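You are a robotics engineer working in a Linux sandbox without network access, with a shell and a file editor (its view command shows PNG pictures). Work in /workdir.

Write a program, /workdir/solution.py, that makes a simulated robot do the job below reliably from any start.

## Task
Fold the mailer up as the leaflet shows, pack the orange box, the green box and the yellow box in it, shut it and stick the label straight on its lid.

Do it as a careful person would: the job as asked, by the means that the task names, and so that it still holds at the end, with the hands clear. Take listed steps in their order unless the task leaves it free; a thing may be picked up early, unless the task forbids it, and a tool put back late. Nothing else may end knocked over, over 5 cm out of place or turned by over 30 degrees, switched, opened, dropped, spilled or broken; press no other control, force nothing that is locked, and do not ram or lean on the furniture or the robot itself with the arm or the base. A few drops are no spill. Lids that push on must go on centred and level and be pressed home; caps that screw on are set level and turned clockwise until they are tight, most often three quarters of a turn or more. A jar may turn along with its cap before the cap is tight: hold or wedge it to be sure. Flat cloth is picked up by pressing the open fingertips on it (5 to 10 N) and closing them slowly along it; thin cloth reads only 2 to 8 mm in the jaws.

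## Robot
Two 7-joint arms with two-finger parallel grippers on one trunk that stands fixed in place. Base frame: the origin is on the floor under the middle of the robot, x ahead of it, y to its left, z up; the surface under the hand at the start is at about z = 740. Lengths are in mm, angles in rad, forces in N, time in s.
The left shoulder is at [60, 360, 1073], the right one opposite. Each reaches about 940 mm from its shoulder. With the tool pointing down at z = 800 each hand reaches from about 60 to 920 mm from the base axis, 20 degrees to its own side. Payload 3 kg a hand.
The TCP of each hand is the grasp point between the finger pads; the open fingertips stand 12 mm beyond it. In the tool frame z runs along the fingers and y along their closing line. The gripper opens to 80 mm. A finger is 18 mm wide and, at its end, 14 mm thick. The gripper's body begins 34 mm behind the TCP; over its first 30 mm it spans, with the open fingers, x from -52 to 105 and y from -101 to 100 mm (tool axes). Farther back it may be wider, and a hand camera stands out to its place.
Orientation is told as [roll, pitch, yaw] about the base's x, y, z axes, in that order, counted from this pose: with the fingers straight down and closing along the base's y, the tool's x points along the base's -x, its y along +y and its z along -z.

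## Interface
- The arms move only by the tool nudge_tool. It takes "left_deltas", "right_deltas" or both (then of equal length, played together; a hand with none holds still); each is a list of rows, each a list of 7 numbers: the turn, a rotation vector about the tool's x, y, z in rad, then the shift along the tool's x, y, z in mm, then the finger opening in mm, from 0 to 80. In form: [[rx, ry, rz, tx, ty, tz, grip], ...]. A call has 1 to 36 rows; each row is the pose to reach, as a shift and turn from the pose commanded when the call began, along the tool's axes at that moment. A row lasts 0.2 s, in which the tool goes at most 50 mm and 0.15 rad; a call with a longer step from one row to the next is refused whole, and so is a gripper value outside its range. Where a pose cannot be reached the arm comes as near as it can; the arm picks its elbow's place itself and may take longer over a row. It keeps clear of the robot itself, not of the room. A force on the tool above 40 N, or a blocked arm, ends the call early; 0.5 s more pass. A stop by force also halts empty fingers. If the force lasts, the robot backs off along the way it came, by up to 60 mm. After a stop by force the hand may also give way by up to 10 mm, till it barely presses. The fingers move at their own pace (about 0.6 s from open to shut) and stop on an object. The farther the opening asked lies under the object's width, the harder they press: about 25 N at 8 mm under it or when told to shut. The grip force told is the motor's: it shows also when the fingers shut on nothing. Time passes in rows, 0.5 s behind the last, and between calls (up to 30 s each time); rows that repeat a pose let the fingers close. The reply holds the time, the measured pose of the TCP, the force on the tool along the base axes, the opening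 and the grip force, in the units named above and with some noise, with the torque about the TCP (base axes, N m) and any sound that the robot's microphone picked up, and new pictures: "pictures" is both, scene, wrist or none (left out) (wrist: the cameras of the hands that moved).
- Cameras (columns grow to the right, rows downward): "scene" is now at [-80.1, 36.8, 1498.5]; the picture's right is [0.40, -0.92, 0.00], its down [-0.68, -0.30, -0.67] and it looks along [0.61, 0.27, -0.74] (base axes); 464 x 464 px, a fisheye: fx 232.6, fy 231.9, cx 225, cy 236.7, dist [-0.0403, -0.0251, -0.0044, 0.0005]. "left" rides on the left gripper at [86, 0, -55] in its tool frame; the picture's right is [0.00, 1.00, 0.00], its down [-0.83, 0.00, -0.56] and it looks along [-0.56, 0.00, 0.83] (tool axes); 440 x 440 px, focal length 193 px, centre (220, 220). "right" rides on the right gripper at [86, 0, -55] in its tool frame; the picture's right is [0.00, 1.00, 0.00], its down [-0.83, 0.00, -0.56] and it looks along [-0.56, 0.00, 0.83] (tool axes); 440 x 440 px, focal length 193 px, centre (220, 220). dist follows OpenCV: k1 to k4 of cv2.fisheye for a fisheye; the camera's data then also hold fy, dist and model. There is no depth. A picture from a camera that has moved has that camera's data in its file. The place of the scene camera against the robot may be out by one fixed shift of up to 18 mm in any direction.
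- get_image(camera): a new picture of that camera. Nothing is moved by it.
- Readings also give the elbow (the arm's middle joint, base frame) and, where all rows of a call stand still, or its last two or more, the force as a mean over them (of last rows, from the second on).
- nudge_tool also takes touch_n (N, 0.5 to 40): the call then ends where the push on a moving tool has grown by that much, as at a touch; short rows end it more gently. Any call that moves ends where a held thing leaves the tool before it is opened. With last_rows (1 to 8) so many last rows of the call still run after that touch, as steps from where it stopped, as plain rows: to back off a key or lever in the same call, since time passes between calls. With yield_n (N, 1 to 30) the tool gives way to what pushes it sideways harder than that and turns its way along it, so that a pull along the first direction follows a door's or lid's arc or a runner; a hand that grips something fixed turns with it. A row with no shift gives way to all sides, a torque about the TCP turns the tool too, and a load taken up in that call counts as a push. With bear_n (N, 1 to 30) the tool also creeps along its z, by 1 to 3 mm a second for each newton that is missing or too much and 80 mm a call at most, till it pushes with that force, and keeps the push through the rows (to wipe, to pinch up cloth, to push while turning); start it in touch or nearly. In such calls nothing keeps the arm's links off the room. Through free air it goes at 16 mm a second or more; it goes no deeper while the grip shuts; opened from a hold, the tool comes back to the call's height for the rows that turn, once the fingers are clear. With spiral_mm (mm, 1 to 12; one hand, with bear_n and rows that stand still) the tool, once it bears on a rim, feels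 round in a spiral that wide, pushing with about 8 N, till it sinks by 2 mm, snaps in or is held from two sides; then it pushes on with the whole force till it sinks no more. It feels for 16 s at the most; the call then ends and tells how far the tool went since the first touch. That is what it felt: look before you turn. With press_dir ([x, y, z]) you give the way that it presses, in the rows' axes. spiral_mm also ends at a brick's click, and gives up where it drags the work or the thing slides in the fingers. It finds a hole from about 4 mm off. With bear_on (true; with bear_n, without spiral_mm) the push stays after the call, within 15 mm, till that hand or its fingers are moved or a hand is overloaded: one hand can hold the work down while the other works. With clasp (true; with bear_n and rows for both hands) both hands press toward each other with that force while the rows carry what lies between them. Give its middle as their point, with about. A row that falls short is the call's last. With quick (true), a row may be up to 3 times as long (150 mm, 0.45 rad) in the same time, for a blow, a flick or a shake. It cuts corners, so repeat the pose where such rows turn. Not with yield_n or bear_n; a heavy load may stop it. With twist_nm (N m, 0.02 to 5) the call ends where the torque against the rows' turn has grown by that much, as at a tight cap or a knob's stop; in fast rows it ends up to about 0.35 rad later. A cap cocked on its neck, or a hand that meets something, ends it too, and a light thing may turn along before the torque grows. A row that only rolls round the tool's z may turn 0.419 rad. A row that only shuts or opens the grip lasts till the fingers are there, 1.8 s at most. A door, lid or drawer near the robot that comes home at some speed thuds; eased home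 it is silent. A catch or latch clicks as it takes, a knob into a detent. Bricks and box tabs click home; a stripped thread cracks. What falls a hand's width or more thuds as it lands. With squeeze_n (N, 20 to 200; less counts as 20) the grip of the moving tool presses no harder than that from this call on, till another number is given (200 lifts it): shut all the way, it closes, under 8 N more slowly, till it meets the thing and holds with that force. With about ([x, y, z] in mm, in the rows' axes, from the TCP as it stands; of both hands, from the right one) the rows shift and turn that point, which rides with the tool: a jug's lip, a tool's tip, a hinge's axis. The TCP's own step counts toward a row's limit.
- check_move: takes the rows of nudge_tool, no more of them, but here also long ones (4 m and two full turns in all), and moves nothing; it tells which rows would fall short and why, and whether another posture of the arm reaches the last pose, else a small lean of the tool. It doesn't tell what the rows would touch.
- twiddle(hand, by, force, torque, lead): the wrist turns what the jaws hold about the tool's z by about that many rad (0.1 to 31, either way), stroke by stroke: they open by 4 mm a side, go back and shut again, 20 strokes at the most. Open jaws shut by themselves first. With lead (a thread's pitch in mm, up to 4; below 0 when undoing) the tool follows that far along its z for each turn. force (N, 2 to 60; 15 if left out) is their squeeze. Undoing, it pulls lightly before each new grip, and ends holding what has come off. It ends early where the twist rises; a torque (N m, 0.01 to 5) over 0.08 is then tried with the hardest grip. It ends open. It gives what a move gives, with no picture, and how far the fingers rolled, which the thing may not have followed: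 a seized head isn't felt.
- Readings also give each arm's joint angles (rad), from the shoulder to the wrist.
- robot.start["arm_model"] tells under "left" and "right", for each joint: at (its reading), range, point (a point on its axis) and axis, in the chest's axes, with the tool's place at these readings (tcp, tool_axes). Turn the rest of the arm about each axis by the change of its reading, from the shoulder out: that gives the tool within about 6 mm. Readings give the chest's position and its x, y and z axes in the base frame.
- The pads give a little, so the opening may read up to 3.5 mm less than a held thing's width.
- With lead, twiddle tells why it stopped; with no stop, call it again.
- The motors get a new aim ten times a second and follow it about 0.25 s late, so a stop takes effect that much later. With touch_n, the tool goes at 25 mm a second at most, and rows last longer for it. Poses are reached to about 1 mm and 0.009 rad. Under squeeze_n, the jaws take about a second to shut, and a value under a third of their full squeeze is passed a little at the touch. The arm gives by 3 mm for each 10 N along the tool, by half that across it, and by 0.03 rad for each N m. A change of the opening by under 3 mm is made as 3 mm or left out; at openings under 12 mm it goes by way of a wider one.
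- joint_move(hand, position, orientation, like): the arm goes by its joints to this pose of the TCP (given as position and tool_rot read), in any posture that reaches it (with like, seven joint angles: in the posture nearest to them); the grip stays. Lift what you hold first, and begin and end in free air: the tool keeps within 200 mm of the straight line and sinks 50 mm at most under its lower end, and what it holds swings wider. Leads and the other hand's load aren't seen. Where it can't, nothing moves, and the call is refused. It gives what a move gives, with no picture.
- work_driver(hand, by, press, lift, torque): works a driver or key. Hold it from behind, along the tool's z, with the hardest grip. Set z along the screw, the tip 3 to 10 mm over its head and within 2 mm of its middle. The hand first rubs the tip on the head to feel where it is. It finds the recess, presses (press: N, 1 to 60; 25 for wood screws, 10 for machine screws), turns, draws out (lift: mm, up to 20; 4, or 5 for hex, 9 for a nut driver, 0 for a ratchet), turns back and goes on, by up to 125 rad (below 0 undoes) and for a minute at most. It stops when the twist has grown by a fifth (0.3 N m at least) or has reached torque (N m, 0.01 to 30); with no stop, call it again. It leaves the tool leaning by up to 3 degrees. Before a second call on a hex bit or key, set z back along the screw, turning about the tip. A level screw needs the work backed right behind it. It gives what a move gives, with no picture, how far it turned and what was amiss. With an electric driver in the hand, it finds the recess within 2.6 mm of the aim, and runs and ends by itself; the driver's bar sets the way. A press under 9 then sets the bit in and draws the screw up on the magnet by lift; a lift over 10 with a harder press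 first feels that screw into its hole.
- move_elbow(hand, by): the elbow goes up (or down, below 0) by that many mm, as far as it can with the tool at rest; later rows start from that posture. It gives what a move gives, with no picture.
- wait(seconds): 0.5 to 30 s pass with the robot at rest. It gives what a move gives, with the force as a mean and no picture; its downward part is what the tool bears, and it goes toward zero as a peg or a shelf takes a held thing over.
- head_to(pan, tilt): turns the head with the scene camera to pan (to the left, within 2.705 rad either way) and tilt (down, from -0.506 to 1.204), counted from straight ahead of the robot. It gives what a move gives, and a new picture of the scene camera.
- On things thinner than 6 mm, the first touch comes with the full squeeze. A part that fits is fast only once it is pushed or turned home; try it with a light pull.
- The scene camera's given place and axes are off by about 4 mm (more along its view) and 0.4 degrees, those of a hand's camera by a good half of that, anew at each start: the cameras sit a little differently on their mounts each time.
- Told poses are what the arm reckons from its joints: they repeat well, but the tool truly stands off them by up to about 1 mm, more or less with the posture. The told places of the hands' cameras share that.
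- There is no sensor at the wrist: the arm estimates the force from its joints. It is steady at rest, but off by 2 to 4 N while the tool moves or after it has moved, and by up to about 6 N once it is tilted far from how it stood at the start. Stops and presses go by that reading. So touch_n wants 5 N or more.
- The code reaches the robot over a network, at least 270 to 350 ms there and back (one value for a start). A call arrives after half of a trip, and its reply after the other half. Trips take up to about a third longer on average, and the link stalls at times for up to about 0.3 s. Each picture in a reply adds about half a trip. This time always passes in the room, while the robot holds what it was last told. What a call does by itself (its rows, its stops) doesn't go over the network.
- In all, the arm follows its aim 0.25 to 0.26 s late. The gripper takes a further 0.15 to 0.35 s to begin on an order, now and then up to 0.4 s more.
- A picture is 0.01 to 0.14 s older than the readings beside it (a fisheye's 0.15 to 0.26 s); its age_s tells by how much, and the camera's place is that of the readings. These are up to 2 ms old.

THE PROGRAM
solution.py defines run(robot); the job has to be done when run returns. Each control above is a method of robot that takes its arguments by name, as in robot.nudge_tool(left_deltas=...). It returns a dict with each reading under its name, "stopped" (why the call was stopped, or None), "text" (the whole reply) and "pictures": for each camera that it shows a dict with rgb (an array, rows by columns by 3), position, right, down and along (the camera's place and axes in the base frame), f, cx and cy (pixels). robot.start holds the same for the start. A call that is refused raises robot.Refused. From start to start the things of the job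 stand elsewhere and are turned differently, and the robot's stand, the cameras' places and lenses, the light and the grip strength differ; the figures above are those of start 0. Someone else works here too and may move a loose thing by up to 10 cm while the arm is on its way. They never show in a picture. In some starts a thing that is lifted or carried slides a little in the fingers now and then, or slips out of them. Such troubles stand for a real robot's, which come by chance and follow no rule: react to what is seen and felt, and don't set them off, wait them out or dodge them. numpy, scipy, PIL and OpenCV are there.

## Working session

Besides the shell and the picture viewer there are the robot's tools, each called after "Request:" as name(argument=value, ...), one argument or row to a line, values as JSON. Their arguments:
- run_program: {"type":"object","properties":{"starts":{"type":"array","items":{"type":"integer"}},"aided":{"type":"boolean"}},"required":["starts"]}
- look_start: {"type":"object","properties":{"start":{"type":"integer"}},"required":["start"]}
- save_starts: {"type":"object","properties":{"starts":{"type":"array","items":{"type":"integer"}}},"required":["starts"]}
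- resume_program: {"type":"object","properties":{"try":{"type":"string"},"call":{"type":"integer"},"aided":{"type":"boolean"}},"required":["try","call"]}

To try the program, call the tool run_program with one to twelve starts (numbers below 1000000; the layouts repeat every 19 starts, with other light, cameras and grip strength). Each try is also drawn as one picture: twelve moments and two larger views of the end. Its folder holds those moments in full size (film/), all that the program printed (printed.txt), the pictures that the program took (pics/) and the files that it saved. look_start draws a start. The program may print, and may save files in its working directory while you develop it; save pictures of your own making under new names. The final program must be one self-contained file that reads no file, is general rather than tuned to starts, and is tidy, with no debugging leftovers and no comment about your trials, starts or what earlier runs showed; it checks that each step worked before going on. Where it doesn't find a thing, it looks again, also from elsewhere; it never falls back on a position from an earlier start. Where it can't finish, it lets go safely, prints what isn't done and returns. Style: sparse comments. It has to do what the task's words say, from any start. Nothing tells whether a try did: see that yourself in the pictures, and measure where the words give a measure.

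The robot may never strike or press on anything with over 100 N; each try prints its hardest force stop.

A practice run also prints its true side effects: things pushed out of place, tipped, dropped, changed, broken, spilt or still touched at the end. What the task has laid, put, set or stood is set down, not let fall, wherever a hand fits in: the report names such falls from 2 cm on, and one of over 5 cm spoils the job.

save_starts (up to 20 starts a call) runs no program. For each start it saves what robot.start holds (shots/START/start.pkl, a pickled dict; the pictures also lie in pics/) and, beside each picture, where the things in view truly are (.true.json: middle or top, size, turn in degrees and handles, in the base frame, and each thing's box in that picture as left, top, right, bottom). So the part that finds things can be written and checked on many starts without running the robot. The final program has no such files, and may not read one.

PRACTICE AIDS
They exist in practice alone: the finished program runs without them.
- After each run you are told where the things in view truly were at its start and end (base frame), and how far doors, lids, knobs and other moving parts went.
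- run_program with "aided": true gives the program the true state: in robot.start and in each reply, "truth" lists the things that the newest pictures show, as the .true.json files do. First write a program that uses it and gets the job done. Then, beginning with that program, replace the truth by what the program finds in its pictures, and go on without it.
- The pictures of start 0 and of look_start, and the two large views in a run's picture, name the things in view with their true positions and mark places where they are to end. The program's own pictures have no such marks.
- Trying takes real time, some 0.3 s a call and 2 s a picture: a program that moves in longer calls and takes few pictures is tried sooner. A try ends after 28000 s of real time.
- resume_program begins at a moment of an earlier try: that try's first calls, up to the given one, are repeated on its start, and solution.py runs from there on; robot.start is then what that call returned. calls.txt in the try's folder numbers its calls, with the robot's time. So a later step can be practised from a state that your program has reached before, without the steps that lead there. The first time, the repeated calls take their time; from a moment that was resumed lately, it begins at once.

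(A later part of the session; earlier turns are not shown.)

Request:
run_program(
  starts=[160,161,162,163,164,165,166,167,168,169,170,171],
)

```text
start 160: the program ran to its end; ended at 1027 s after 292 calls; force stops 0; side effects: none; picture: runs/137_start160/film.png
truly, at the start (base frame, mm): mailer middle [518.0, -83.0, 741.0], turned -77.0 degrees; orange box middle [575.0, -469.0, 756.0], turned -56.0 degrees; mailer inside top [521.0, -82.0, 743.0], turned -77.0 degrees; green box middle [647.0, -427.0, 756.0], turned -63.0 degrees; yellow box middle [719.0, -384.0, 756.0], turned -57.0 degrees; label middle [648.0, 320.0, 815.0], turned -73.0 degrees; mailer left outer wall middle [488.0, 49.0, 741.0], turned to 0.0 degrees (shut 90.0, open 0.0); mailer right inner wall middle [564.0, -292.0, 741.0], turned to 0.0 degrees (shut 90.0, open 0.0); mailer left wall top middle [480.0, 87.0, 741.0], turned to 0.0 degrees (shut 90.0, open 0.0); mailer left inner wall middle [471.0, 126.0, 741.0], turned to 0.0 degrees (shut 90.0, open 0.0); mailer right wall top middle [556.0, -254.0, 741.0], turned to 0.0 degrees (shut 90.0, open 0.0); mailer left front ear middle [397.0, 15.0, 741.0], turned to -0.0 degrees (shut 90.0, open 0.0); mailer left back ear middle [585.0, 57.0, 741.0], turned to 0.0 degrees (shut 90.0, open 0.0); mailer right front ear middle [450.0, -224.0, 741.0], turned to -0.0 degrees (shut 90.0, open 0.0); mailer right outer wall middle [547.0, -215.0, 741.0], turned to 0.0 degrees (shut 90.0, open 0.0); service kit board middle [648.0, -426.0, 744.0], turned -59.0 degrees
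truly, at the end (base frame, mm): label middle [491.0, -52.0, 814.0], turned -89.0 degrees; label feeder middle [672.0, 328.0, 777.0], turned -73.0 degrees; service kit board middle [648.0, -426.0, 744.0], turned -59.0 degrees; mailer left wall top middle [490.0, 41.0, 815.0], turned to 78.2 degrees (shut 90.0, open 0.0); mailer right wall top middle [494.0, -149.0, 814.0], turned to 93.6 degrees (shut 90.0, open 0.0); mailer left outer wall middle [490.0, 44.0, 778.0], turned to 89.7 degrees (shut 90.0, open 0.0); mailer right outer wall middle [494.0, -153.0, 778.0], turned to 89.6 degrees (shut 90.0, open 0.0); mailer left inner wall middle [490.0, 37.0, 780.0], turned to 101.2 degrees (shut 90.0, open 0.0); mailer right inner wall middle [494.0, -145.0, 778.0], turned to 85.8 degrees (shut 90.0, open 0.0); mailer lid middle [493.0, -54.0, 812.0], turned to 91.5 degrees (shut 90.0, open 0.0); mailer back wall middle [553.0, -53.0, 778.0], turned to 90.7 degrees (shut 90.0, open 0.0); mailer front wall middle [430.0, -55.0, 778.0], turned to 89.4 degrees (shut 90.0, open 0.0)
truly, parts that move: mailer left outer wall turns from 90 (shut) to 0 (open) degrees: 0 at the start, -0.7 to 90.4 on the way, 89.7 at the end; mailer right inner wall turns from 90 (shut) to 0 (open) degrees: 0 at the start, 0 to 135.2 on the way, 85.8 at the end; mailer left wall top turns from 90 (shut) to 0 (open) degrees: 0 at the start, -1.1 to 81.4 on the way, 78.2 at the end; mailer left inner wall turns from 90 (shut) to 0 (open) degrees: 0 at the start, 0 to 136 on the way, 101.2 at the end; mailer right wall top turns from 90 (shut) to 0 (open) degrees: 0 at the start, -1 to 94.7 on the way, 93.6 at the end; mailer left front ear turns from 90 (shut) to 0 (open) degrees: -0 at the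 start, -44.7 to 141 on the way, 89.6 at the end; mailer left back ear turns from 90 (shut) to 0 (open) degrees: 0 at the start, -19.2 to 147.9 on the way, 89.6 at the end; mailer right front ear turns from 90 (shut) to 0 (open) degrees: -0 at the start, -44.7 to 154.6 on the way, 89.6 at the end
The mailer is folded, packed, shut and labelled.

start 161: the program ran to its end; ended at 1083 s after 323 calls; force stops 0; side effects: none; picture: runs/137_start161/film.png
truly, at the start (base frame, mm): mailer middle [379.0, -63.0, 741.0], turned -89.0 degrees; orange box middle [602.0, -343.0, 756.0], turned 115.0 degrees; mailer inside top [383.0, -63.0, 743.0], turned -89.0 degrees; green box middle [524.0, -374.0, 756.0], turned 108.0 degrees; yellow box middle [446.0, -405.0, 756.0], turned 114.0 degrees; label middle [501.0, 381.0, 815.0], turned -83.0 degrees; mailer right inner wall middle [383.0, -277.0, 741.0], turned to 0.0 degrees (shut 90.0, open 0.0); mailer left lid wing middle [571.0, 56.0, 741.0], turned to 0.0 degrees (shut 90.0, open 0.0); service kit board middle [523.0, -375.0, 744.0], turned 112.0 degrees; mailer right wall top middle [383.0, -238.0, 741.0], turned to 0.0 degrees (shut 90.0, open 0.0); mailer lid middle [574.0, -59.0, 741.0], turned to -0.0 degrees (shut 90.0, open 0.0); mailer tuck flap middle [666.0, -57.0, 741.0], turned to -0.0 degrees (shut 90.0, open 0.0); mailer left back ear middle [473.0, 62.0, 741.0], turned to 0.0 degrees (shut 90.0, open 0.0); mailer right outer wall middle [382.0, -198.0, 741.0], turned to 0.0 degrees (shut 90.0, open 0.0); mailer back wall middle [477.0, -61.0, 741.0], turned to -0.0 degrees (shut 90.0, open 0.0); mailer right front ear middle [285.0, -187.0, 741.0], turned to -0.0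 degrees (shut 90.0, open 0.0)
truly, at the end (base frame, mm): label middle [425.0, -49.0, 814.0], turned -89.0 degrees; mailer left wall top middle [421.0, 46.0, 814.0], turned to 92.1 degrees (shut 90.0, open 0.0); mailer left lid wing middle [423.0, 38.0, 785.0], turned to 90.2 degrees (shut 90.0, open 0.0); mailer left outer wall middle [421.0, 50.0, 778.0], turned to 89.6 degrees (shut 90.0, open 0.0); mailer left inner wall middle [422.0, 42.0, 778.0], turned to 87.3 degrees (shut 90.0, open 0.0); mailer lid middle [424.0, -49.0, 812.0], turned to 91.5 degrees (shut 90.0, open 0.0); service kit board middle [523.0, -375.0, 744.0], turned 112.0 degrees; mailer back wall middle [484.0, -48.0, 778.0], turned to 90.7 degrees (shut 90.0, open 0.0); mailer front wall middle [361.0, -50.0, 778.0], turned to 89.5 degrees (shut 90.0, open 0.0); label feeder middle [527.0, 384.0, 777.0], turned -83.0 degrees; mailer right wall top middle [425.0, -144.0, 815.0], turned to 81.2 degrees (shut 90.0, open 0.0); mailer right outer wall middle [425.0, -147.0, 778.0], turned to 89.7 degrees (shut 90.0, open 0.0); mailer right inner wall middle [425.0, -140.0, 780.0], turned to 98.1 degrees (shut 90.0, open 0.0)
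truly, parts that move: mailer right inner wall turns from 90 (shut) to 0 (open) degrees: 0 at the start, 0 to 134.5 on the way, 98.1 at the end; mailer left lid wing turns from 90 (shut) to 0 (open) degrees: 0 at the start, -0.4 to 156.5 on the way, 90.2 at the end; mailer right wall top turns from 90 (shut) to 0 (open) degrees: 0 at the start, -1 to 82.3 on the way, 81.2 at the end; mailer lid turns from 90 (shut) to 0 (open) degrees: -0 at the start, -2.1 to 91.5 on the way, 91.5 at the end; mailer tuck flap turns from 90 (shut) to 0 (open) degrees: -0 at the start, -1.4 to 113.4 on the way, 88.8 at the end; mailer left back ear turns from 90 (shut) to 0 (open) degrees: 0 at the start, -18.5 to 144.8 on the way, 89.6 at the end; mailer right outer wall turns from 90 (shut) to 0 (open) degrees: 0 at the start, -2.6 to 90.4 on the way, 89.7 at the end; mailer back wall turns from 90 (shut) to 0 (open) degrees: -0 at the start, -0 to 144.2 on the way, 90.7 at the end
The mailer is folded, packed, shut and labelled.

start 162: the program ran to its end; ended at 1012 s after 286 calls; force stops 0; side effects: none; picture: runs/137_start162/film.png
truly, at the start (base frame, mm): mailer middle [550.0, 70.0, 741.0], turned -55.0 degrees; orange box middle [550.0, -244.0, 756.0], turned -86.0 degrees; mailer inside top [553.0, 72.0, 743.0], turned -55.0 degrees; green box middle [634.0, -243.0, 756.0], turned -93.0 degrees; yellow box middle [718.0, -243.0, 756.0], turned -87.0 degrees; label middle [664.0, 475.0, 815.0], turned -93.0 degrees; mailer left back ear middle [557.0, 226.0, 741.0], turned to 0.0 degrees (shut 90.0, open 0.0); mailer left lid wing middle [642.0, 276.0, 741.0], turned to 0.0 degrees (shut 90.0, open 0.0); mailer left outer wall middle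 [471.0, 180.0, 741.0], turned to 0.0 degrees (shut 90.0, open 0.0); mailer left wall top middle [448.0, 212.0, 741.0], turned to 0.0 degrees (shut 90.0, open 0.0); mailer left inner wall middle [425.0, 244.0, 741.0], turned to 0.0 degrees (shut 90.0, open 0.0); mailer back wall middle [630.0, 127.0, 741.0], turned to -0.0 degrees (shut 90.0, open 0.0); mailer lid middle [708.0, 183.0, 741.0], turned to -0.0 degrees (shut 90.0, open 0.0); service kit board middle [635.0, -243.0, 744.0], turned -89.0 degrees; mailer right front ear middle [542.0, -86.0, 741.0], turned to -0.0 degrees (shut 90.0, open 0.0); label feeder middle [690.0, 474.0, 777.0], turned -93.0 degrees
truly, at the end (base frame, mm): label middle [491.0, 107.0, 814.0], turned -92.0 degrees; label feeder middle [690.0, 474.0, 777.0], turned -93.0 degrees; service kit board middle [635.0, -243.0, 744.0], turned -89.0 degrees; mailer right wall top middle [491.0, 10.0, 814.0], turned to 93.3 degrees (shut 90.0, open 0.0); mailer left wall top middle [496.0, 201.0, 815.0], turned to 82.4 degrees (shut 90.0, open 0.0); mailer right outer wall middle [491.0, 7.0, 778.0], turned to 89.6 degrees (shut 90.0, open 0.0); mailer left outer wall middle [496.0, 204.0, 778.0], turned to 89.7 degrees (shut 90.0, open 0.0); mailer left lid wing middle [497.0, 193.0, 785.0], turned to 89.7 degrees (shut 90.0, open 0.0); mailer left inner wall middle [496.0, 197.0, 779.0], turned to 97.0 degrees (shut 90.0, open 0.0); mailer right inner wall middle [491.0, 14.0, 778.0], turned to 86.2 degrees (shut 90.0, open 0.0); mailer lid middle [494.0, 105.0, 812.0], turned to 91.5 degrees (shut 90.0, open 0.0); mailer back wall middle [554.0, 104.0, 778.0], turned to 90.7 degrees (shut 90.0, open 0.0); mailer front wall middle [431.0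, 107.0, 778.0], turned to 89.4 degrees (shut 90.0, open 0.0)
truly, parts that move: mailer left back ear turns from 90 (shut) to 0 (open) degrees: 0 at the start, -19.1 to 145.7 on the way, 89.6 at the end; mailer left lid wing turns from 90 (shut) to 0 (open) degrees: 0 at the start, -1 to 154.2 on the way, 89.7 at the end; mailer left outer wall turns from 90 (shut) to 0 (open) degrees: 0 at the start, -1 to 90.4 on the way, 89.7 at the end; mailer left wall top turns from 90 (shut) to 0 (open) degrees: 0 at the start, -0.9 to 86.2 on the way, 82.4 at the end; mailer left inner wall turns from 90 (shut) to 0 (open) degrees: 0 at the start, 0 to 134 on the way, 97 at the end; mailer back wall turns from 90 (shut) to 0 (open) degrees: -0 at the start, -0 to 144.4 on the way, 90.7 at the end; mailer lid turns from 90 (shut) to 0 (open) degrees: -0 at the start, -2.6 to 91.5 on the way, 91.5 at the end; mailer right front ear turns from 90 (shut) to 0 (open) degrees: -0 at the start, -46.2 to 156 on the way, 89.6 at the end
The mailer is folded, packed, shut and labelled.

start 163: the program ran to its end; ended at 1058 s after 304 calls; force stops 0; side effects: none; picture: runs/137_start163/film.png
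truly, at the start (base frame, mm): mailer middle [569.0, -43.0, 741.0], turned -61.0 degrees; orange box middle [620.0, -495.0, 756.0], turned 28.0 degrees; mailer inside top [572.0, -41.0, 743.0], turned -61.0 degrees; green box middle [584.0, -419.0, 756.0], turned 21.0 degrees; yellow box middle [548.0, -343.0, 756.0], turned 27.0 degrees; label middle [652.0, 325.0, 815.0], turned -71.0 degrees; mailer left outer wall middle [502.0, 75.0, 741.0], turned to 0.0 degrees (shut 90.0, open 0.0); mailer left wall top middle [483.0, 110.0, 741.0], turned to 0.0 degrees (shut 90.0, open 0.0); mailer left back ear middle [593.0, 112.0, 741.0], turned to 0.0 degrees (shut 90.0, open 0.0); mailer left inner wall middle [464.0, 144.0, 741.0], turned to 0.0 degrees (shut 90.0, open 0.0); mailer left front ear middle [424.0, 17.0, 741.0], turned to -0.0 degrees (shut 90.0, open 0.0); service kit board middle [583.0, -418.0, 744.0], turned 25.0 degrees; mailer back wall middle [654.0, 5.0, 741.0], turned to -0.0 degrees (shut 90.0, open 0.0); mailer left lid wing middle [682.0, 152.0, 741.0], turned to 0.0 degrees (shut 90.0, open 0.0); mailer front wall middle [483.0, -91.0, 741.0], turned to 0.0 degrees (shut 90.0, open 0.0); mailer lid middle [738.0, 53.0, 741.0], turned to 0.0 degrees (shut 90.0, open 0.0)
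truly, at the end (base frame, mm): label middle [490.0, 0.0, 814.0], turned -89.0 degrees; service kit board middle [573.0, -422.0, 744.0], turned 30.0 degrees; label feeder middle [676.0, 333.0, 777.0], turned -71.0 degrees; mailer left wall top middle [489.0, 96.0, 815.0], turned to 81.9 degrees (shut 90.0, open 0.0); mailer right wall top middle [492.0, -95.0, 815.0], turned to 79.4 degrees (shut 90.0, open 0.0); mailer left outer wall middle [489.0, 99.0, 778.0], turned to 89.7 degrees (shut 90.0, open 0.0); mailer right outer wall middle [492.0, -98.0, 778.0], turned to 89.7 degrees (shut 90.0, open 0.0); mailer left lid wing middle [491.0, 88.0, 785.0], turned to 89.2 degrees (shut 90.0, open 0.0); mailer left inner wall middle [489.0, 92.0, 779.0], turned to 97.5 degrees (shut 90.0, open 0.0); mailer right inner wall middle [492.0, -91.0, 780.0], turned to 99.9 degrees (shut 90.0, open 0.0); mailer lid middle [491.0, 0.0, 812.0], turned to 91.5 degrees (shut 90.0, open 0.0); mailer back wall middle [552.0, 1.0, 778.0], turned to 90.7 degrees (shut 90.0, open 0.0); mailer front wall middle [429.0, -1.0, 778.0], turned to 89.4 degrees (shut 90.0, open 0.0)
truly, parts that move: mailer left outer wall turns from 90 (shut) to 0 (open) degrees: 0 at the start, 0 to 90.4 on the way, 89.7 at the end; mailer left wall top turns from 90 (shut) to 0 (open) degrees: 0 at the start, -1.1 to 84.2 on the way, 81.9 at the end; mailer left back ear turns from 90 (shut) to 0 (open) degrees: 0 at the start, -19.2 to 148 on the way, 89.6 at the end; mailer left inner wall turns from 90 (shut) to 0 (open) degrees: 0 at the start, 0 to 133.9 on the way, 97.5 at the end; mailer left front ear turns from 90 (shut) to 0 (open) degrees: -0 at the start, -40.3 to 146.9 on the way, 89.6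 at the end; mailer back wall turns from 90 (shut) to 0 (open) degrees: -0 at the start, -0 to 144.5 on the way, 90.7 at the end; mailer left lid wing turns from 90 (shut) to 0 (open) degrees: 0 at the start, 0 to 154.9 on the way, 89.2 at the end; mailer front wall turns from 90 (shut) to 0 (open) degrees: 0 at the start, 0 to 151.4 on the way, 89.4 at the end
The mailer is folded, packed, shut and labelled.

start 164: the program ran to its end; ended at 1237 s after 357 calls; force stops 0; side effects: none; picture: runs/137_start164/film.png
truly, at the start (base frame, mm): mailer middle [383.0, -130.0, 741.0], turned -106.0 degrees; orange box middle [579.0, -443.0, 756.0], turned 115.0 degrees; mailer inside top [387.0, -131.0, 743.0], turned -106.0 degrees; green box middle [501.0, -474.0, 756.0], turned 108.0 degrees; yellow box middle [423.0, -505.0, 756.0], turned 114.0 degrees; label middle [508.0, 277.0, 815.0], turned -85.0 degrees; mailer left back ear middle [510.0, -39.0, 741.0], turned to 0.0 degrees (shut 90.0, open 0.0); service kit board middle [500.0, -475.0, 744.0], turned 112.0 degrees; mailer left lid wing middle [602.0, -75.0, 741.0], turned to 0.0 degrees (shut 90.0, open 0.0); mailer right inner wall middle [323.0, -335.0, 741.0], turned to 0.0 degrees (shut 90.0, open 0.0); mailer right back ear middle [441.0, -275.0, 741.0], turned to 0.0 degrees (shut 90.0, open 0.0); mailer right wall top middle [334.0, -297.0, 741.0], turned to 0.0 degrees (shut 90.0, open 0.0); mailer right lid wing middle [537.0, -294.0, 741.0], turned to 0.0 degrees (shut 90.0, open 0.0); mailer right outer wall middle [345.0, -259.0, 741.0], turned to 0.0 degrees (shut 90.0, open 0.0); mailer left outer wall middle [421.0, 0.0, 741.0], turned to 0.0 degrees (shut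 90.0, open 0.0); mailer back wall middle [477.0, -157.0, 741.0], turned to -0.0 degrees (shut 90.0, open 0.0)
truly, at the end (base frame, mm): label middle [450.0, -31.0, 814.0], turned -89.0 degrees; mailer left wall top middle [448.0, 65.0, 815.0], turned to 78.2 degrees (shut 90.0, open 0.0); mailer left outer wall middle [448.0, 68.0, 778.0], turned to 89.7 degrees (shut 90.0, open 0.0); mailer left inner wall middle [448.0, 61.0, 780.0], turned to 101.1 degrees (shut 90.0, open 0.0); label feeder middle [534.0, 280.0, 777.0], turned -85.0 degrees; mailer lid middle [448.0, -30.0, 812.0], turned to 91.5 degrees (shut 90.0, open 0.0); service kit board middle [500.0, -475.0, 744.0], turned 112.0 degrees; mailer back wall middle [508.0, -31.0, 778.0], turned to 90.7 degrees (shut 90.0, open 0.0); mailer front wall middle [385.0, -30.0, 778.0], turned to 89.4 degrees (shut 90.0, open 0.0); mailer right wall top middle [447.0, -126.0, 815.0], turned to 79.3 degrees (shut 90.0, open 0.0); mailer right outer wall middle [447.0, -129.0, 778.0], turned to 89.7 degrees (shut 90.0, open 0.0); mailer right inner wall middle [447.0, -122.0, 780.0], turned to 100.0 degrees (shut 90.0, open 0.0)
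truly, parts that move: mailer left back ear turns from 90 (shut) to 0 (open) degrees: 0 at the start, -19 to 146.3 on the way, 89.6 at the end; mailer left lid wing turns from 90 (shut) to 0 (open) degrees: 0 at the start, -0.1 to 153.9 on the way, 89.7 at the end; mailer right inner wall turns from 90 (shut) to 0 (open) degrees: 0 at the start, 0 to 133.4 on the way, 100 at the end; mailer right back ear turns from 90 (shut) to 0 (open) degrees: 0 at the start, -19 to 151 on the way, 89.6 at the end; mailer right wall top turns from 90 (shut) to 0 (open) degrees: 0 at the start, -1 to 80.6 on the way, 79.3 at the end; mailer right lid wing turns from 90 (shut) to 0 (open) degrees: 0 at the start, -3.5 to 155.6 on the way, 91.2 at the end; mailer right outer wall turns from 90 (shut) to 0 (open) degrees: 0 at the start, -3.4 to 90.4 on the way, 89.7 at the end; mailer left outer wall turns from 90 (shut) to 0 (open) degrees: 0 at the start, -0.9 to 90.4 on the way, 89.7 at the end
The mailer is folded, packed, shut and labelled.

start 165: the program ran to its end; ended at 1036 s after 295 calls; force stops 0; side effects: none; picture: runs/137_start165/film.png
truly, at the start (base frame, mm): mailer middle [548.0, 58.0, 741.0], turned -111.0 degrees; orange box middle [532.0, -319.0, 756.0], turned -99.0 degrees; mailer inside top [551.0, 57.0, 743.0], turned -111.0 degrees; green box middle [614.0, -337.0, 756.0], turned -106.0 degrees; yellow box middle [696.0, -354.0, 756.0], turned -100.0 degrees; label middle [664.0, 386.0, 815.0], turned -103.0 degrees; mailer left front ear middle [502.0, 208.0, 741.0], turned to -0.0 degrees (shut 90.0, open 0.0); mailer left wall top middle [611.0, 221.0, 741.0], turned to 0.0 degrees (shut 90.0, open 0.0); mailer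 left outer wall middle [597.0, 184.0, 741.0], turned to 0.0 degrees (shut 90.0, open 0.0); mailer left inner wall middle [625.0, 258.0, 741.0], turned to 0.0 degrees (shut 90.0, open 0.0); service kit board middle [615.0, -337.0, 744.0], turned -102.0 degrees; label feeder middle [689.0, 380.0, 777.0], turned -103.0 degrees; mailer left back ear middle [682.0, 138.0, 741.0], turned to 0.0 degrees (shut 90.0, open 0.0); mailer front wall middle [457.0, 94.0, 741.0], turned to 0.0 degrees (shut 90.0, open 0.0); mailer back wall middle [639.0, 23.0, 741.0], turned to -0.0 degrees (shut 90.0, open 0.0); mailer right inner wall middle [470.0, -141.0, 741.0], turned to 0.0 degrees (shut 90.0, open 0.0)
truly, at the end (base frame, mm): label middle [489.0, 53.0, 814.0], turned -90.0 degrees; service kit board middle [615.0, -337.0, 744.0], turned -102.0 degrees; label feeder middle [689.0, 380.0, 777.0], turned -103.0 degrees; mailer left wall top middle [488.0, 149.0, 815.0], turned to 78.6 degrees (shut 90.0, open 0.0); mailer right wall top middle [489.0, -41.0, 815.0], turned to 80.2 degrees (shut 90.0, open 0.0); mailer left outer wall middle [488.0, 152.0, 778.0], turned to 89.7 degrees (shut 90.0, open 0.0); mailer right outer wall middle [489.0, -45.0, 778.0], turned to 89.7 degrees (shut 90.0, open 0.0); mailer left inner wall middle [488.0, 145.0, 780.0], turned to 100.7 degrees (shut 90.0, open 0.0); mailer right inner wall middle [489.0, -38.0, 780.0], turned to 99.2 degrees (shut 90.0, open 0.0); mailer lid middle [489.0, 54.0, 812.0], turned to 91.5 degrees (shut 90.0, open 0.0); mailer back wall middle [549.0, 54.0, 778.0], turned to 90.7 degrees (shut 90.0, open 0.0); mailer front wall middle [426.0, 53.0, 778.0], turned to 89.4 degrees (shut 90.0, open 0.0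)
truly, parts that move: mailer left front ear turns from 90 (shut) to 0 (open) degrees: -0 at the start, -45.4 to 146.9 on the way, 89.6 at the end; mailer left wall top turns from 90 (shut) to 0 (open) degrees: 0 at the start, -0.9 to 82 on the way, 78.6 at the end; mailer left outer wall turns from 90 (shut) to 0 (open) degrees: 0 at the start, -0.9 to 90.4 on the way, 89.7 at the end; mailer left inner wall turns from 90 (shut) to 0 (open) degrees: 0 at the start, 0 to 133.6 on the way, 100.7 at the end; mailer left back ear turns from 90 (shut) to 0 (open) degrees: 0 at the start, -19.4 to 148.2 on the way, 90 at the end; mailer front wall turns from 90 (shut) to 0 (open) degrees: 0 at the start, 0 to 151.4 on the way, 89.4 at the end; mailer back wall turns from 90 (shut) to 0 (open) degrees: -0 at the start, -0 to 144.6 on the way, 90.7 at the end; mailer right inner wall turns from 90 (shut) to 0 (open) degrees: 0 at the start, 0 to 135.6 on the way, 99.2 at the end
The mailer is folded, packed, shut and labelled.

start 166: the program ran to its end; ended at 1015 s after 288 calls; force stops 0; side effects: none; picture: runs/137_start166/film.png
truly, at the start (base frame, mm): mailer middle [508.0, -35.0, 741.0], turned -110.0 degrees; orange box middle [547.0, -487.0, 756.0], turned -61.0 degrees; mailer inside top [511.0, -37.0, 743.0], turned -110.0 degrees; green box middle [623.0, -450.0, 756.0], turned -68.0 degrees; yellow box middle [698.0, -413.0, 756.0], turned -62.0 degrees; label middle [601.0, 272.0, 815.0], turned -74.0 degrees; mailer front wall middle [416.0, -1.0, 741.0], turned to 0.0 degrees (shut 90.0, open 0.0); mailer left front ear middle [460.0, 113.0, 741.0], turned to -0.0 degrees (shut 90.0, open 0.0); mailer right front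 ear middle [374.0, -116.0, 741.0], turned to -0.0 degrees (shut 90.0, open 0.0); mailer left outer wall middle [555.0, 91.0, 741.0], turned to 0.0 degrees (shut 90.0, open 0.0); service kit board middle [623.0, -450.0, 744.0], turned -64.0 degrees; mailer right inner wall middle [433.0, -236.0, 741.0], turned to 0.0 degrees (shut 90.0, open 0.0); mailer left wall top middle [568.0, 129.0, 741.0], turned to 0.0 degrees (shut 90.0, open 0.0); mailer right outer wall middle [460.0, -162.0, 741.0], turned to 0.0 degrees (shut 90.0, open 0.0); mailer right wall top middle [447.0, -199.0, 741.0], turned to 0.0 degrees (shut 90.0, open 0.0); mailer back wall middle [600.0, -69.0, 741.0], turned to -0.0 degrees (shut 90.0, open 0.0)
truly, at the end (base frame, mm): label middle [490.0, -129.0, 814.0], turned -90.0 degrees; mailer left wall top middle [494.0, -34.0, 815.0], turned to 78.2 degrees (shut 90.0, open 0.0); mailer left lid wing middle [496.0, -42.0, 785.0], turned to 89.8 degrees (shut 90.0, open 0.0); mailer left outer wall middle [494.0, -31.0, 778.0], turned to 89.7 degrees (shut 90.0, open 0.0); mailer left inner wall middle [494.0, -38.0, 780.0], turned to 101.1 degrees (shut 90.0, open 0.0); mailer lid middle [494.0, -129.0, 812.0], turned to 91.5 degrees (shut 90.0, open 0.0); mailer back wall middle [554.0, -130.0, 778.0], turned to 90.7 degrees (shut 90.0, open 0.0); service kit board middle [623.0, -450.0, 744.0], turned -64.0 degrees; mailer front wall middle [431.0, -129.0, 778.0], turned to 89.4 degrees (shut 90.0, open 0.0); label feeder middle [626.0, 279.0, 777.0], turned -74.0 degrees; mailer right wall top middle [492.0, -224.0, 815.0], turned to 79.3 degrees (shut 90.0, open 0.0); mailer right outer wall middle [492.0, -228.0, 778.0], turned to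 89.7 degrees (shut 90.0, open 0.0); mailer right inner wall middle [492.0, -221.0, 780.0], turned to 100.0 degrees (shut 90.0, open 0.0)
truly, parts that move: mailer front wall turns from 90 (shut) to 0 (open) degrees: 0 at the start, 0 to 151.5 on the way, 89.4 at the end; mailer left front ear turns from 90 (shut) to 0 (open) degrees: -0 at the start, -46 to 145.8 on the way, 89.6 at the end; mailer right front ear turns from 90 (shut) to 0 (open) degrees: -0 at the start, -46 to 149.2 on the way, 89.6 at the end; mailer left outer wall turns from 90 (shut) to 0 (open) degrees: 0 at the start, -0.8 to 90.4 on the way, 89.7 at the end; mailer right inner wall turns from 90 (shut) to 0 (open) degrees: 0 at the start, 0 to 134.2 on the way, 100 at the end; mailer left wall top turns from 90 (shut) to 0 (open) degrees: 0 at the start, -0.9 to 80.7 on the way, 78.2 at the end; mailer right outer wall turns from 90 (shut) to 0 (open) degrees: 0 at the start, -2.5 to 90.4 on the way, 89.7 at the end; mailer right wall top turns from 90 (shut) to 0 (open) degrees: 0 at the start, -1 to 80 on the way, 79.3 at the end
The mailer is folded, packed, shut and labelled.

start 167: the program ran to its end; ended at 1026 s after 288 calls; force stops 0; side effects: none; picture: runs/137_start167/film.png
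truly, at the start (base frame, mm): mailer middle [575.0, -66.0, 741.0], turned -57.0 degrees; orange box middle [749.0, -385.0, 756.0], turned 89.0 degrees; mailer inside top [578.0, -64.0, 743.0], turned -57.0 degrees; green box middle [665.0, -380.0, 756.0], turned 82.0 degrees; yellow box middle [581.0, -374.0, 756.0], turned 88.0 degrees; label middle [659.0, 339.0, 815.0], turned -90.0 degrees; mailer left wall top middle [479.0, 80.0, 741.0], turned to 0.0 degrees (shut 90.0, open 0.0); mailer left outer wall middle [501.0, 47.0, 741.0], turned to 0.0 degrees (shut 90.0, open 0.0); mailer left inner wall middle [457.0, 113.0, 741.0], turned to 0.0 degrees (shut 90.0, open 0.0); mailer left front ear middle [427.0, -17.0, 741.0], turned to -0.0 degrees (shut 90.0, open 0.0); mailer left back ear middle [588.0, 89.0, 741.0], turned to 0.0 degrees (shut 90.0, open 0.0); mailer right front ear middle [562.0, -222.0, 741.0], turned to -0.0 degrees (shut 90.0, open 0.0); service kit board middle [664.0, -380.0, 744.0], turned 86.0 degrees; mailer front wall middle [493.0, -120.0, 741.0], turned to 0.0 degrees (shut 90.0, open 0.0); mailer back wall middle [657.0, -12.0, 741.0], turned to -0.0 degrees (shut 90.0, open 0.0); mailer left lid wing middle [675.0, 136.0, 741.0], turned to 0.0 degrees (shut 90.0, open 0.0)
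truly, at the end (base frame, mm): label middle [496.0, -28.0, 814.0], turned -90.0 degrees; label feeder middle [685.0, 339.0, 777.0], turned -90.0 degrees; service kit board middle [664.0, -380.0, 744.0], turned 86.0 degrees; mailer left wall top middle [493.0, 67.0, 815.0], turned to 78.0 degrees (shut 90.0, open 0.0); mailer right wall top middle [494.0, -123.0, 815.0], turned to 79.7 degrees (shut 90.0, open 0.0); mailer left outer wall middle [493.0, 70.0, 778.0], turned to 89.7 degrees (shut 90.0, open 0.0); mailer right outer wall middle [494.0, -127.0, 778.0], turned to 89.7 degrees (shut 90.0, open 0.0); mailer left inner wall middle [493.0, 63.0, 780.0], turned to 101.3 degrees (shut 90.0, open 0.0); mailer left lid wing middle [495.0, 59.0, 785.0], turned to 90.0 degrees (shut 90.0, open 0.0); mailer right inner wall middle [494.0, -120.0, 780.0], turned to 99.6 degrees (shut 90.0, open 0.0); mailer lid middle [495.0, -28.0, 812.0], turned to 91.5 degrees (shut 90.0, open 0.0); mailer back wall middle [555.0, -28.0, 778.0], turned to 90.7 degrees (shut 90.0, open 0.0); mailer front wall middle [432.0, -29.0, 778.0], turned to 89.4 degrees (shut 90.0, open 0.0)
truly, parts that move: mailer left wall top turns from 90 (shut) to 0 (open) degrees: 0 at the start, -0.9 to 81.9 on the way, 78 at the end; mailer left outer wall turns from 90 (shut) to 0 (open) degrees: 0 at the start, -0.1 to 90.4 on the way, 89.7 at the end; mailer left inner wall turns from 90 (shut) to 0 (open) degrees: 0 at the start, 0 to 133.8 on the way, 101.3 at the end; mailer left front ear turns from 90 (shut) to 0 (open) degrees: -0 at the start, -39.6 to 147.4 on the way, 89.6 at the end; mailer left back ear turns from 90 (shut) to 0 (open) degrees: 0 at the start, -19.5 to 146.3 on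 the way, 89.6 at the end; mailer right front ear turns from 90 (shut) to 0 (open) degrees: -0 at the start, -39.6 to 148.8 on the way, 89.6 at the end; mailer front wall turns from 90 (shut) to 0 (open) degrees: 0 at the start, 0 to 151.2 on the way, 89.4 at the end; mailer back wall turns from 90 (shut) to 0 (open) degrees: -0 at the start, -0 to 144.6 on the way, 90.7 at the end
The mailer is folded, packed, shut and labelled.

start 168: the program ran to its end; ended at 1053 s after 299 calls; force stops 1, the hardest at 40 N; side effects: none; picture: runs/137_start168/film.png
truly, at the start (base frame, mm): mailer middle [466.0, 105.0, 741.0], turned -108.0 degrees; orange box middle [459.0, -298.0, 756.0], turned -60.0 degrees; mailer inside top [470.0, 104.0, 743.0], turned -108.0 degrees; green box middle [533.0, -259.0, 756.0], turned -67.0 degrees; yellow box middle [608.0, -221.0, 756.0], turned -61.0 degrees; label middle [607.0, 449.0, 815.0], turned -100.0 degrees; service kit board middle [534.0, -259.0, 744.0], turned -63.0 degrees; mailer left outer wall middle [508.0, 234.0, 741.0], turned to 0.0 degrees (shut 90.0, open 0.0); mailer left back ear middle [596.0, 192.0, 741.0], turned to 0.0 degrees (shut 90.0, open 0.0); mailer left wall top middle [520.0, 272.0, 741.0], turned to 0.0 degrees (shut 90.0, open 0.0); mailer back wall middle [560.0, 75.0, 741.0], turned to -0.0 degrees (shut 90.0, open 0.0); mailer left front ear middle [412.0, 252.0, 741.0], turned to -0.0 degrees (shut 90.0, open 0.0); mailer front wall middle [373.0, 136.0, 741.0], turned to 0.0 degrees (shut 90.0, open 0.0); mailer left inner wall middle [533.0, 309.0, 741.0], turned to 0.0 degrees (shut 90.0, open 0.0); mailer right inner wall middle [400.0, -98.0, 741.0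], turned to 0.0 degrees (shut 90.0, open 0.0); mailer left lid wing middle [687.0, 154.0, 741.0], turned to 0.0 degrees (shut 90.0, open 0.0)
truly, at the end (base frame, mm): mailer middle [464.0, 78.0, 741.0], turned -89.0 degrees; label middle [466.0, 77.0, 814.0], turned -88.0 degrees; service kit board middle [534.0, -259.0, 744.0], turned -63.0 degrees; label feeder middle [632.0, 444.0, 777.0], turned -100.0 degrees; mailer left wall top middle [462.0, 173.0, 815.0], turned to 82.0 degrees (shut 90.0, open 0.0); mailer right wall top middle [465.0, -17.0, 814.0], turned to 92.8 degrees (shut 90.0, open 0.0); mailer left outer wall middle [462.0, 176.0, 778.0], turned to 89.7 degrees (shut 90.0, open 0.0); mailer right outer wall middle [465.0, -21.0, 778.0], turned to 89.6 degrees (shut 90.0, open 0.0); mailer left lid wing middle [464.0, 165.0, 785.0], turned to 89.9 degrees (shut 90.0, open 0.0); mailer left inner wall middle [462.0, 169.0, 779.0], turned to 97.3 degrees (shut 90.0, open 0.0); mailer right inner wall middle [465.0, -14.0, 778.0], turned to 86.6 degrees (shut 90.0, open 0.0); mailer lid middle [465.0, 78.0, 812.0], turned to 91.5 degrees (shut 90.0, open 0.0); mailer back wall middle [525.0, 79.0, 778.0], turned to 90.7 degrees (shut 90.0, open 0.0); mailer front wall middle [402.0, 77.0, 778.0], turned to 89.5 degrees (shut 90.0, open 0.0)
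truly, parts that move: mailer left outer wall turns from 90 (shut) to 0 (open) degrees: 0 at the start, -0.9 to 90.4 on the way, 89.7 at the end; mailer left back ear turns from 90 (shut) to 0 (open) degrees: 0 at the start, -18.3 to 148 on the way, 90 at the end; mailer left wall top turns from 90 (shut) to 0 (open) degrees: 0 at the start, -0.9 to 85.6 on the way, 82 at the end; mailer back wall turns from 90 (shut) to 0 (open) degrees: -0 at the start, -0 to 144.1 on the way, 90.7 at the end; mailer left front ear turns from 90 (shut) to 0 (open) degrees: -0 at the start, -52.6 to 148.8 on the way, 89.6 at the end; mailer front wall turns from 90 (shut) to 0 (open) degrees: 0 at the start, 0 to 153.4 on the way, 89.5 at the end; mailer left inner wall turns from 90 (shut) to 0 (open) degrees: 0 at the start, 0 to 134.2 on the way, 97.3 at the end; mailer right inner wall turns from 90 (shut) to 0 (open) degrees: 0 at the start, 0 to 133.8 on the way, 86.6 at the end
The mailer is folded, packed, shut and labelled.

start 169: the program ran to its end; ended at 1072 s after 316 calls; force stops 0; side effects: none; picture: runs/137_start169/film.png
truly, at the start (base frame, mm): mailer middle [444.0, 102.0, 741.0], turned -114.0 degrees; orange box middle [623.0, -318.0, 756.0], turned 86.0 degrees; mailer inside top [448.0, 100.0, 743.0], turned -114.0 degrees; green box middle [540.0, -308.0, 756.0], turned 79.0 degrees; yellow box middle [457.0, -298.0, 756.0], turned 85.0 degrees; label middle [558.0, 428.0, 815.0], turned -85.0 degrees; service kit board middle [539.0, -308.0, 744.0], turned 83.0 degrees; mailer left back ear middle [582.0, 175.0, 741.0], turned to 0.0 degrees (shut 90.0, open 0.0); mailer right inner wall middle [358.0, -94.0, 741.0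], turned to 0.0 degrees (shut 90.0, open 0.0); mailer left lid wing middle [668.0, 128.0, 741.0], turned to 0.0 degrees (shut 90.0, open 0.0); mailer left outer wall middle [499.0, 225.0, 741.0], turned to 0.0 degrees (shut 90.0, open 0.0); mailer left wall top middle [515.0, 262.0, 741.0], turned to 0.0 degrees (shut 90.0, open 0.0); mailer right lid wing middle [576.0, -82.0, 741.0], turned to 0.0 degrees (shut 90.0, open 0.0); mailer right back ear middle [483.0, -50.0, 741.0], turned to 0.0 degrees (shut 90.0, open 0.0); mailer left inner wall middle [531.0, 297.0, 741.0], turned to 0.0 degrees (shut 90.0, open 0.0); mailer right wall top middle [373.0, -58.0, 741.0], turned to 0.0 degrees (shut 90.0, open 0.0)
truly, at the end (base frame, mm): label middle [485.0, 66.0, 814.0], turned -90.0 degrees; label feeder middle [584.0, 430.0, 777.0], turned -85.0 degrees; service kit board middle [539.0, -308.0, 744.0], turned 83.0 degrees; mailer left wall top middle [488.0, 161.0, 814.0], turned to 92.8 degrees (shut 90.0, open 0.0); mailer right wall top middle [490.0, -29.0, 815.0], turned to 79.9 degrees (shut 90.0, open 0.0); mailer left outer wall middle [488.0, 165.0, 778.0], turned to 89.6 degrees (shut 90.0, open 0.0); mailer right outer wall middle [490.0, -32.0, 778.0], turned to 89.7 degrees (shut 90.0, open 0.0); mailer left lid wing middle [490.0, 153.0, 785.0], turned to 90.8 degrees (shut 90.0, open 0.0); mailer left inner wall middle [488.0, 157.0, 778.0], turned to 86.6 degrees (shut 90.0, open 0.0); mailer right inner wall middle [490.0, -25.0, 780.0], turned to 99.5 degrees (shut 90.0, open 0.0); mailer lid middle [490.0, 66.0, 812.0], turned to 91.5 degrees (shut 90.0, open 0.0); mailer back wall middle [550.0, 66.0, 778.0], turned to 90.7 degrees (shut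 90.0, open 0.0); mailer front wall middle [427.0, 66.0, 778.0], turned to 89.2 degrees (shut 90.0, open 0.0)
truly, parts that move: mailer left back ear turns from 90 (shut) to 0 (open) degrees: 0 at the start, -19.6 to 148.7 on the way, 89.6 at the end; mailer right inner wall turns from 90 (shut) to 0 (open) degrees: 0 at the start, 0 to 133.5 on the way, 99.5 at the end; mailer left lid wing turns from 90 (shut) to 0 (open) degrees: 0 at the start, -1.1 to 155.8 on the way, 90.8 at the end; mailer left outer wall turns from 90 (shut) to 0 (open) degrees: 0 at the start, -0.9 to 90.4 on the way, 89.6 at the end; mailer left wall top turns from 90 (shut) to 0 (open) degrees: 0 at the start, -0.9 to 94.7 on the way, 92.8 at the end; mailer right lid wing turns from 90 (shut) to 0 (open) degrees: 0 at the start, -2 to 154.3 on the way, 90 at the end; mailer right back ear turns from 90 (shut) to 0 (open) degrees: 0 at the start, -19.5 to 143 on the way, 89.6 at the end; mailer left inner wall turns from 90 (shut) to 0 (open) degrees: 0 at the start, 0 to 133.4 on the way, 86.6 at the end
The mailer is folded, packed, shut and labelled.

start 170: the program ran to its end; ended at 1085 s after 315 calls; force stops 1, the hardest at 40 N; side effects: none; picture: runs/137_start170/film.png
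truly, at the start (base frame, mm): mailer middle [458.0, -22.0, 741.0], turned -111.0 degrees; orange box middle [477.0, -478.0, 756.0], turned -51.0 degrees; mailer inside top [462.0, -24.0, 743.0], turned -111.0 degrees; green box middle [544.0, -428.0, 756.0], turned -58.0 degrees; yellow box middle [612.0, -379.0, 756.0], turned -52.0 degrees; label middle [531.0, 312.0, 815.0], turned -85.0 degrees; service kit board middle [545.0, -428.0, 744.0], turned -54.0 degrees; mailer right inner wall middle [383.0, -222.0, 741.0], turned to 0.0 degrees (shut 90.0, open 0.0); mailer front wall middle [367.0, 13.0, 741.0], turned to 0.0 degrees (shut 90.0, open 0.0); mailer right back ear middle [505.0, -171.0, 741.0], turned to 0.0 degrees (shut 90.0, open 0.0); mailer left front ear middle [412.0, 127.0, 741.0], turned to -0.0 degrees (shut 90.0, open 0.0); mailer right lid wing middle [600.0, -198.0, 741.0], turned to 0.0 degrees (shut 90.0, open 0.0); mailer right wall top middle [396.0, -186.0, 741.0], turned to 0.0 degrees (shut 90.0, open 0.0); mailer left outer wall middle [506.0, 104.0, 741.0], turned to 0.0 degrees (shut 90.0, open 0.0); mailer right outer wall middle [411.0, -148.0, 741.0], turned to 0.0 degrees (shut 90.0, open 0.0); mailer left wall top middle [520.0, 141.0, 741.0], turned to 0.0 degrees (shut 90.0, open 0.0)
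truly, at the end (base frame, mm): label middle [448.0, -109.0, 814.0], turned -88.0 degrees; mailer left wall top middle [446.0, -14.0, 815.0], turned to 80.8 degrees (shut 90.0, open 0.0); mailer left outer wall middle [446.0, -11.0, 778.0], turned to 89.7 degrees (shut 90.0, open 0.0); mailer left inner wall middle [446.0, -18.0, 780.0], turned to 98.5 degrees (shut 90.0, open 0.0); mailer lid middle [449.0, -109.0, 812.0], turned to 91.5 degrees (shut 90.0, open 0.0); service kit board middle [545.0, -428.0, 744.0], turned -54.0 degrees; mailer back wall middle [510.0, -107.0, 778.0], turned to 90.7 degrees (shut 90.0, open 0.0); mailer front wall middle [387.0, -111.0, 778.0], turned to 89.4 degrees (shut 90.0, open 0.0); label feeder middle [556.0, 315.0, 777.0], turned -85.0 degrees; mailer right wall top middle [452.0, -204.0, 814.0], turned to 93.4 degrees (shut 90.0, open 0.0); mailer right outer wall middle [452.0, -208.0, 778.0], turned to 89.6 degrees (shut 90.0, open 0.0); mailer right inner wall middle [451.0, -200.0, 778.0], turned to 86.0 degrees (shut 90.0, open 0.0)
truly, parts that move: mailer right inner wall turns from 90 (shut) to 0 (open) degrees: 0 at the start, 0 to 132.5 on the way, 86 at the end; mailer front wall turns from 90 (shut) to 0 (open) degrees: 0 at the start, 0 to 152.8 on the way, 89.4 at the end; mailer right back ear turns from 90 (shut) to 0 (open) degrees: 0 at the start, -21.1 to 149.1 on the way, 89.6 at the end; mailer left front ear turns from 90 (shut) to 0 (open) degrees: -0 at the start, -45.7 to 149.9 on the way, 89.6 at the end; mailer right lid wing turns from 90 (shut) to 0 (open) degrees: 0 at the start, -2.3 to 157.5 on the way, 90.1 at the end; mailer right wall top turns from 90 (shut) to 0 (open) degrees: 0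 at the start, -1.1 to 94.8 on the way, 93.4 at the end; mailer left outer wall turns from 90 (shut) to 0 (open) degrees: 0 at the start, -0.8 to 90.4 on the way, 89.7 at the end; mailer right outer wall turns from 90 (shut) to 0 (open) degrees: 0 at the start, -1.8 to 90.5 on the way, 89.6 at the end
The mailer is folded, packed, shut and labelled.

start 171: the program ran to its end; ended at 1001 s after 289 calls; force stops 0; side effects: none; picture: runs/137_start171/film.png
truly, at the start (base frame, mm): mailer middle [523.0, 65.0, 741.0], turned -95.0 degrees; orange box middle [585.0, -273.0, 756.0], turned -84.0 degrees; mailer inside top [527.0, 64.0, 743.0], turned -95.0 degrees; green box middle [668.0, -268.0, 756.0], turned -91.0 degrees; yellow box middle [752.0, -263.0, 756.0], turned -85.0 degrees; label middle [661.0, 444.0, 815.0], turned -91.0 degrees; service kit board middle [669.0, -268.0, 744.0], turned -87.0 degrees; mailer right inner wall middle [506.0, -149.0, 741.0], turned to 0.0 degrees (shut 90.0, open 0.0); mailer right wall top middle [509.0, -110.0, 741.0], turned to 0.0 degrees (shut 90.0, open 0.0); mailer left back ear middle [629.0, 179.0, 741.0], turned to 0.0 degrees (shut 90.0, open 0.0); mailer right outer wall middle [512.0, -70.0, 741.0], turned to 0.0 degrees (shut 90.0, open 0.0); mailer right back ear middle [610.0, -65.0, 741.0], turned to 0.0 degrees (shut 90.0, open 0.0); mailer left lid wing middle [726.0, 163.0, 741.0], turned to 0.0 degrees (shut 90.0, open 0.0); mailer left outer wall middle [534.0, 199.0, 741.0], turned to 0.0 degrees (shut 90.0, open 0.0); mailer left wall top middle [537.0, 239.0, 741.0], turned to 0.0 degrees (shut 90.0, open 0.0); mailer back wall middle [621.0, 57.0, 741.0], turned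 to -0.0 degrees (shut 90.0, open 0.0)
truly, at the end (base frame, mm): label middle [495.0, 62.0, 814.0], turned -90.0 degrees; label feeder middle [687.0, 444.0, 777.0], turned -91.0 degrees; service kit board middle [669.0, -268.0, 744.0], turned -87.0 degrees; mailer left wall top middle [493.0, 159.0, 814.0], turned to 91.5 degrees (shut 90.0, open 0.0); mailer right wall top middle [493.0, -31.0, 815.0], turned to 79.4 degrees (shut 90.0, open 0.0); mailer left outer wall middle [493.0, 163.0, 778.0], turned to 89.6 degrees (shut 90.0, open 0.0); mailer right outer wall middle [493.0, -34.0, 778.0], turned to 89.7 degrees (shut 90.0, open 0.0); mailer left lid wing middle [495.0, 151.0, 785.0], turned to 90.2 degrees (shut 90.0, open 0.0); mailer left inner wall middle [493.0, 156.0, 778.0], turned to 87.9 degrees (shut 90.0, open 0.0); mailer right inner wall middle [493.0, -27.0, 780.0], turned to 100.0 degrees (shut 90.0, open 0.0); mailer lid middle [494.0, 64.0, 812.0], turned to 91.5 degrees (shut 90.0, open 0.0); mailer back wall middle [554.0, 64.0, 778.0], turned to 90.7 degrees (shut 90.0, open 0.0); mailer front wall middle [431.0, 64.0, 778.0], turned to 89.4 degrees (shut 90.0, open 0.0)
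truly, parts that move: mailer right inner wall turns from 90 (shut) to 0 (open) degrees: 0 at the start, 0 to 133.7 on the way, 100 at the end; mailer right wall top turns from 90 (shut) to 0 (open) degrees: 0 at the start, -0.9 to 80.3 on the way, 79.4 at the end; mailer left back ear turns from 90 (shut) to 0 (open) degrees: 0 at the start, -19.1 to 147.3 on the way, 89.6 at the end; mailer right outer wall turns from 90 (shut) to 0 (open) degrees: 0 at the start, -1.9 to 90.4 on the way, 89.7 at the end; mailer right back ear turns from 90 (shut) to 0 (open) degrees: 0 at the start, -19.6 to 148.4 on the way, 89.6 at the end; mailer left lid wing turns from 90 (shut) to 0 (open) degrees: 0 at the start, -1.8 to 154.9 on the way, 90.2 at the end; mailer left outer wall turns from 90 (shut) to 0 (open) degrees: 0 at the start, -0.6 to 90.4 on the way, 89.6 at the end; mailer left wall top turns from 90 (shut) to 0 (open) degrees: 0 at the start, -1 to 94.3 on the way, 91.5 at the end
The mailer is folded, packed, shut and labelled.
```

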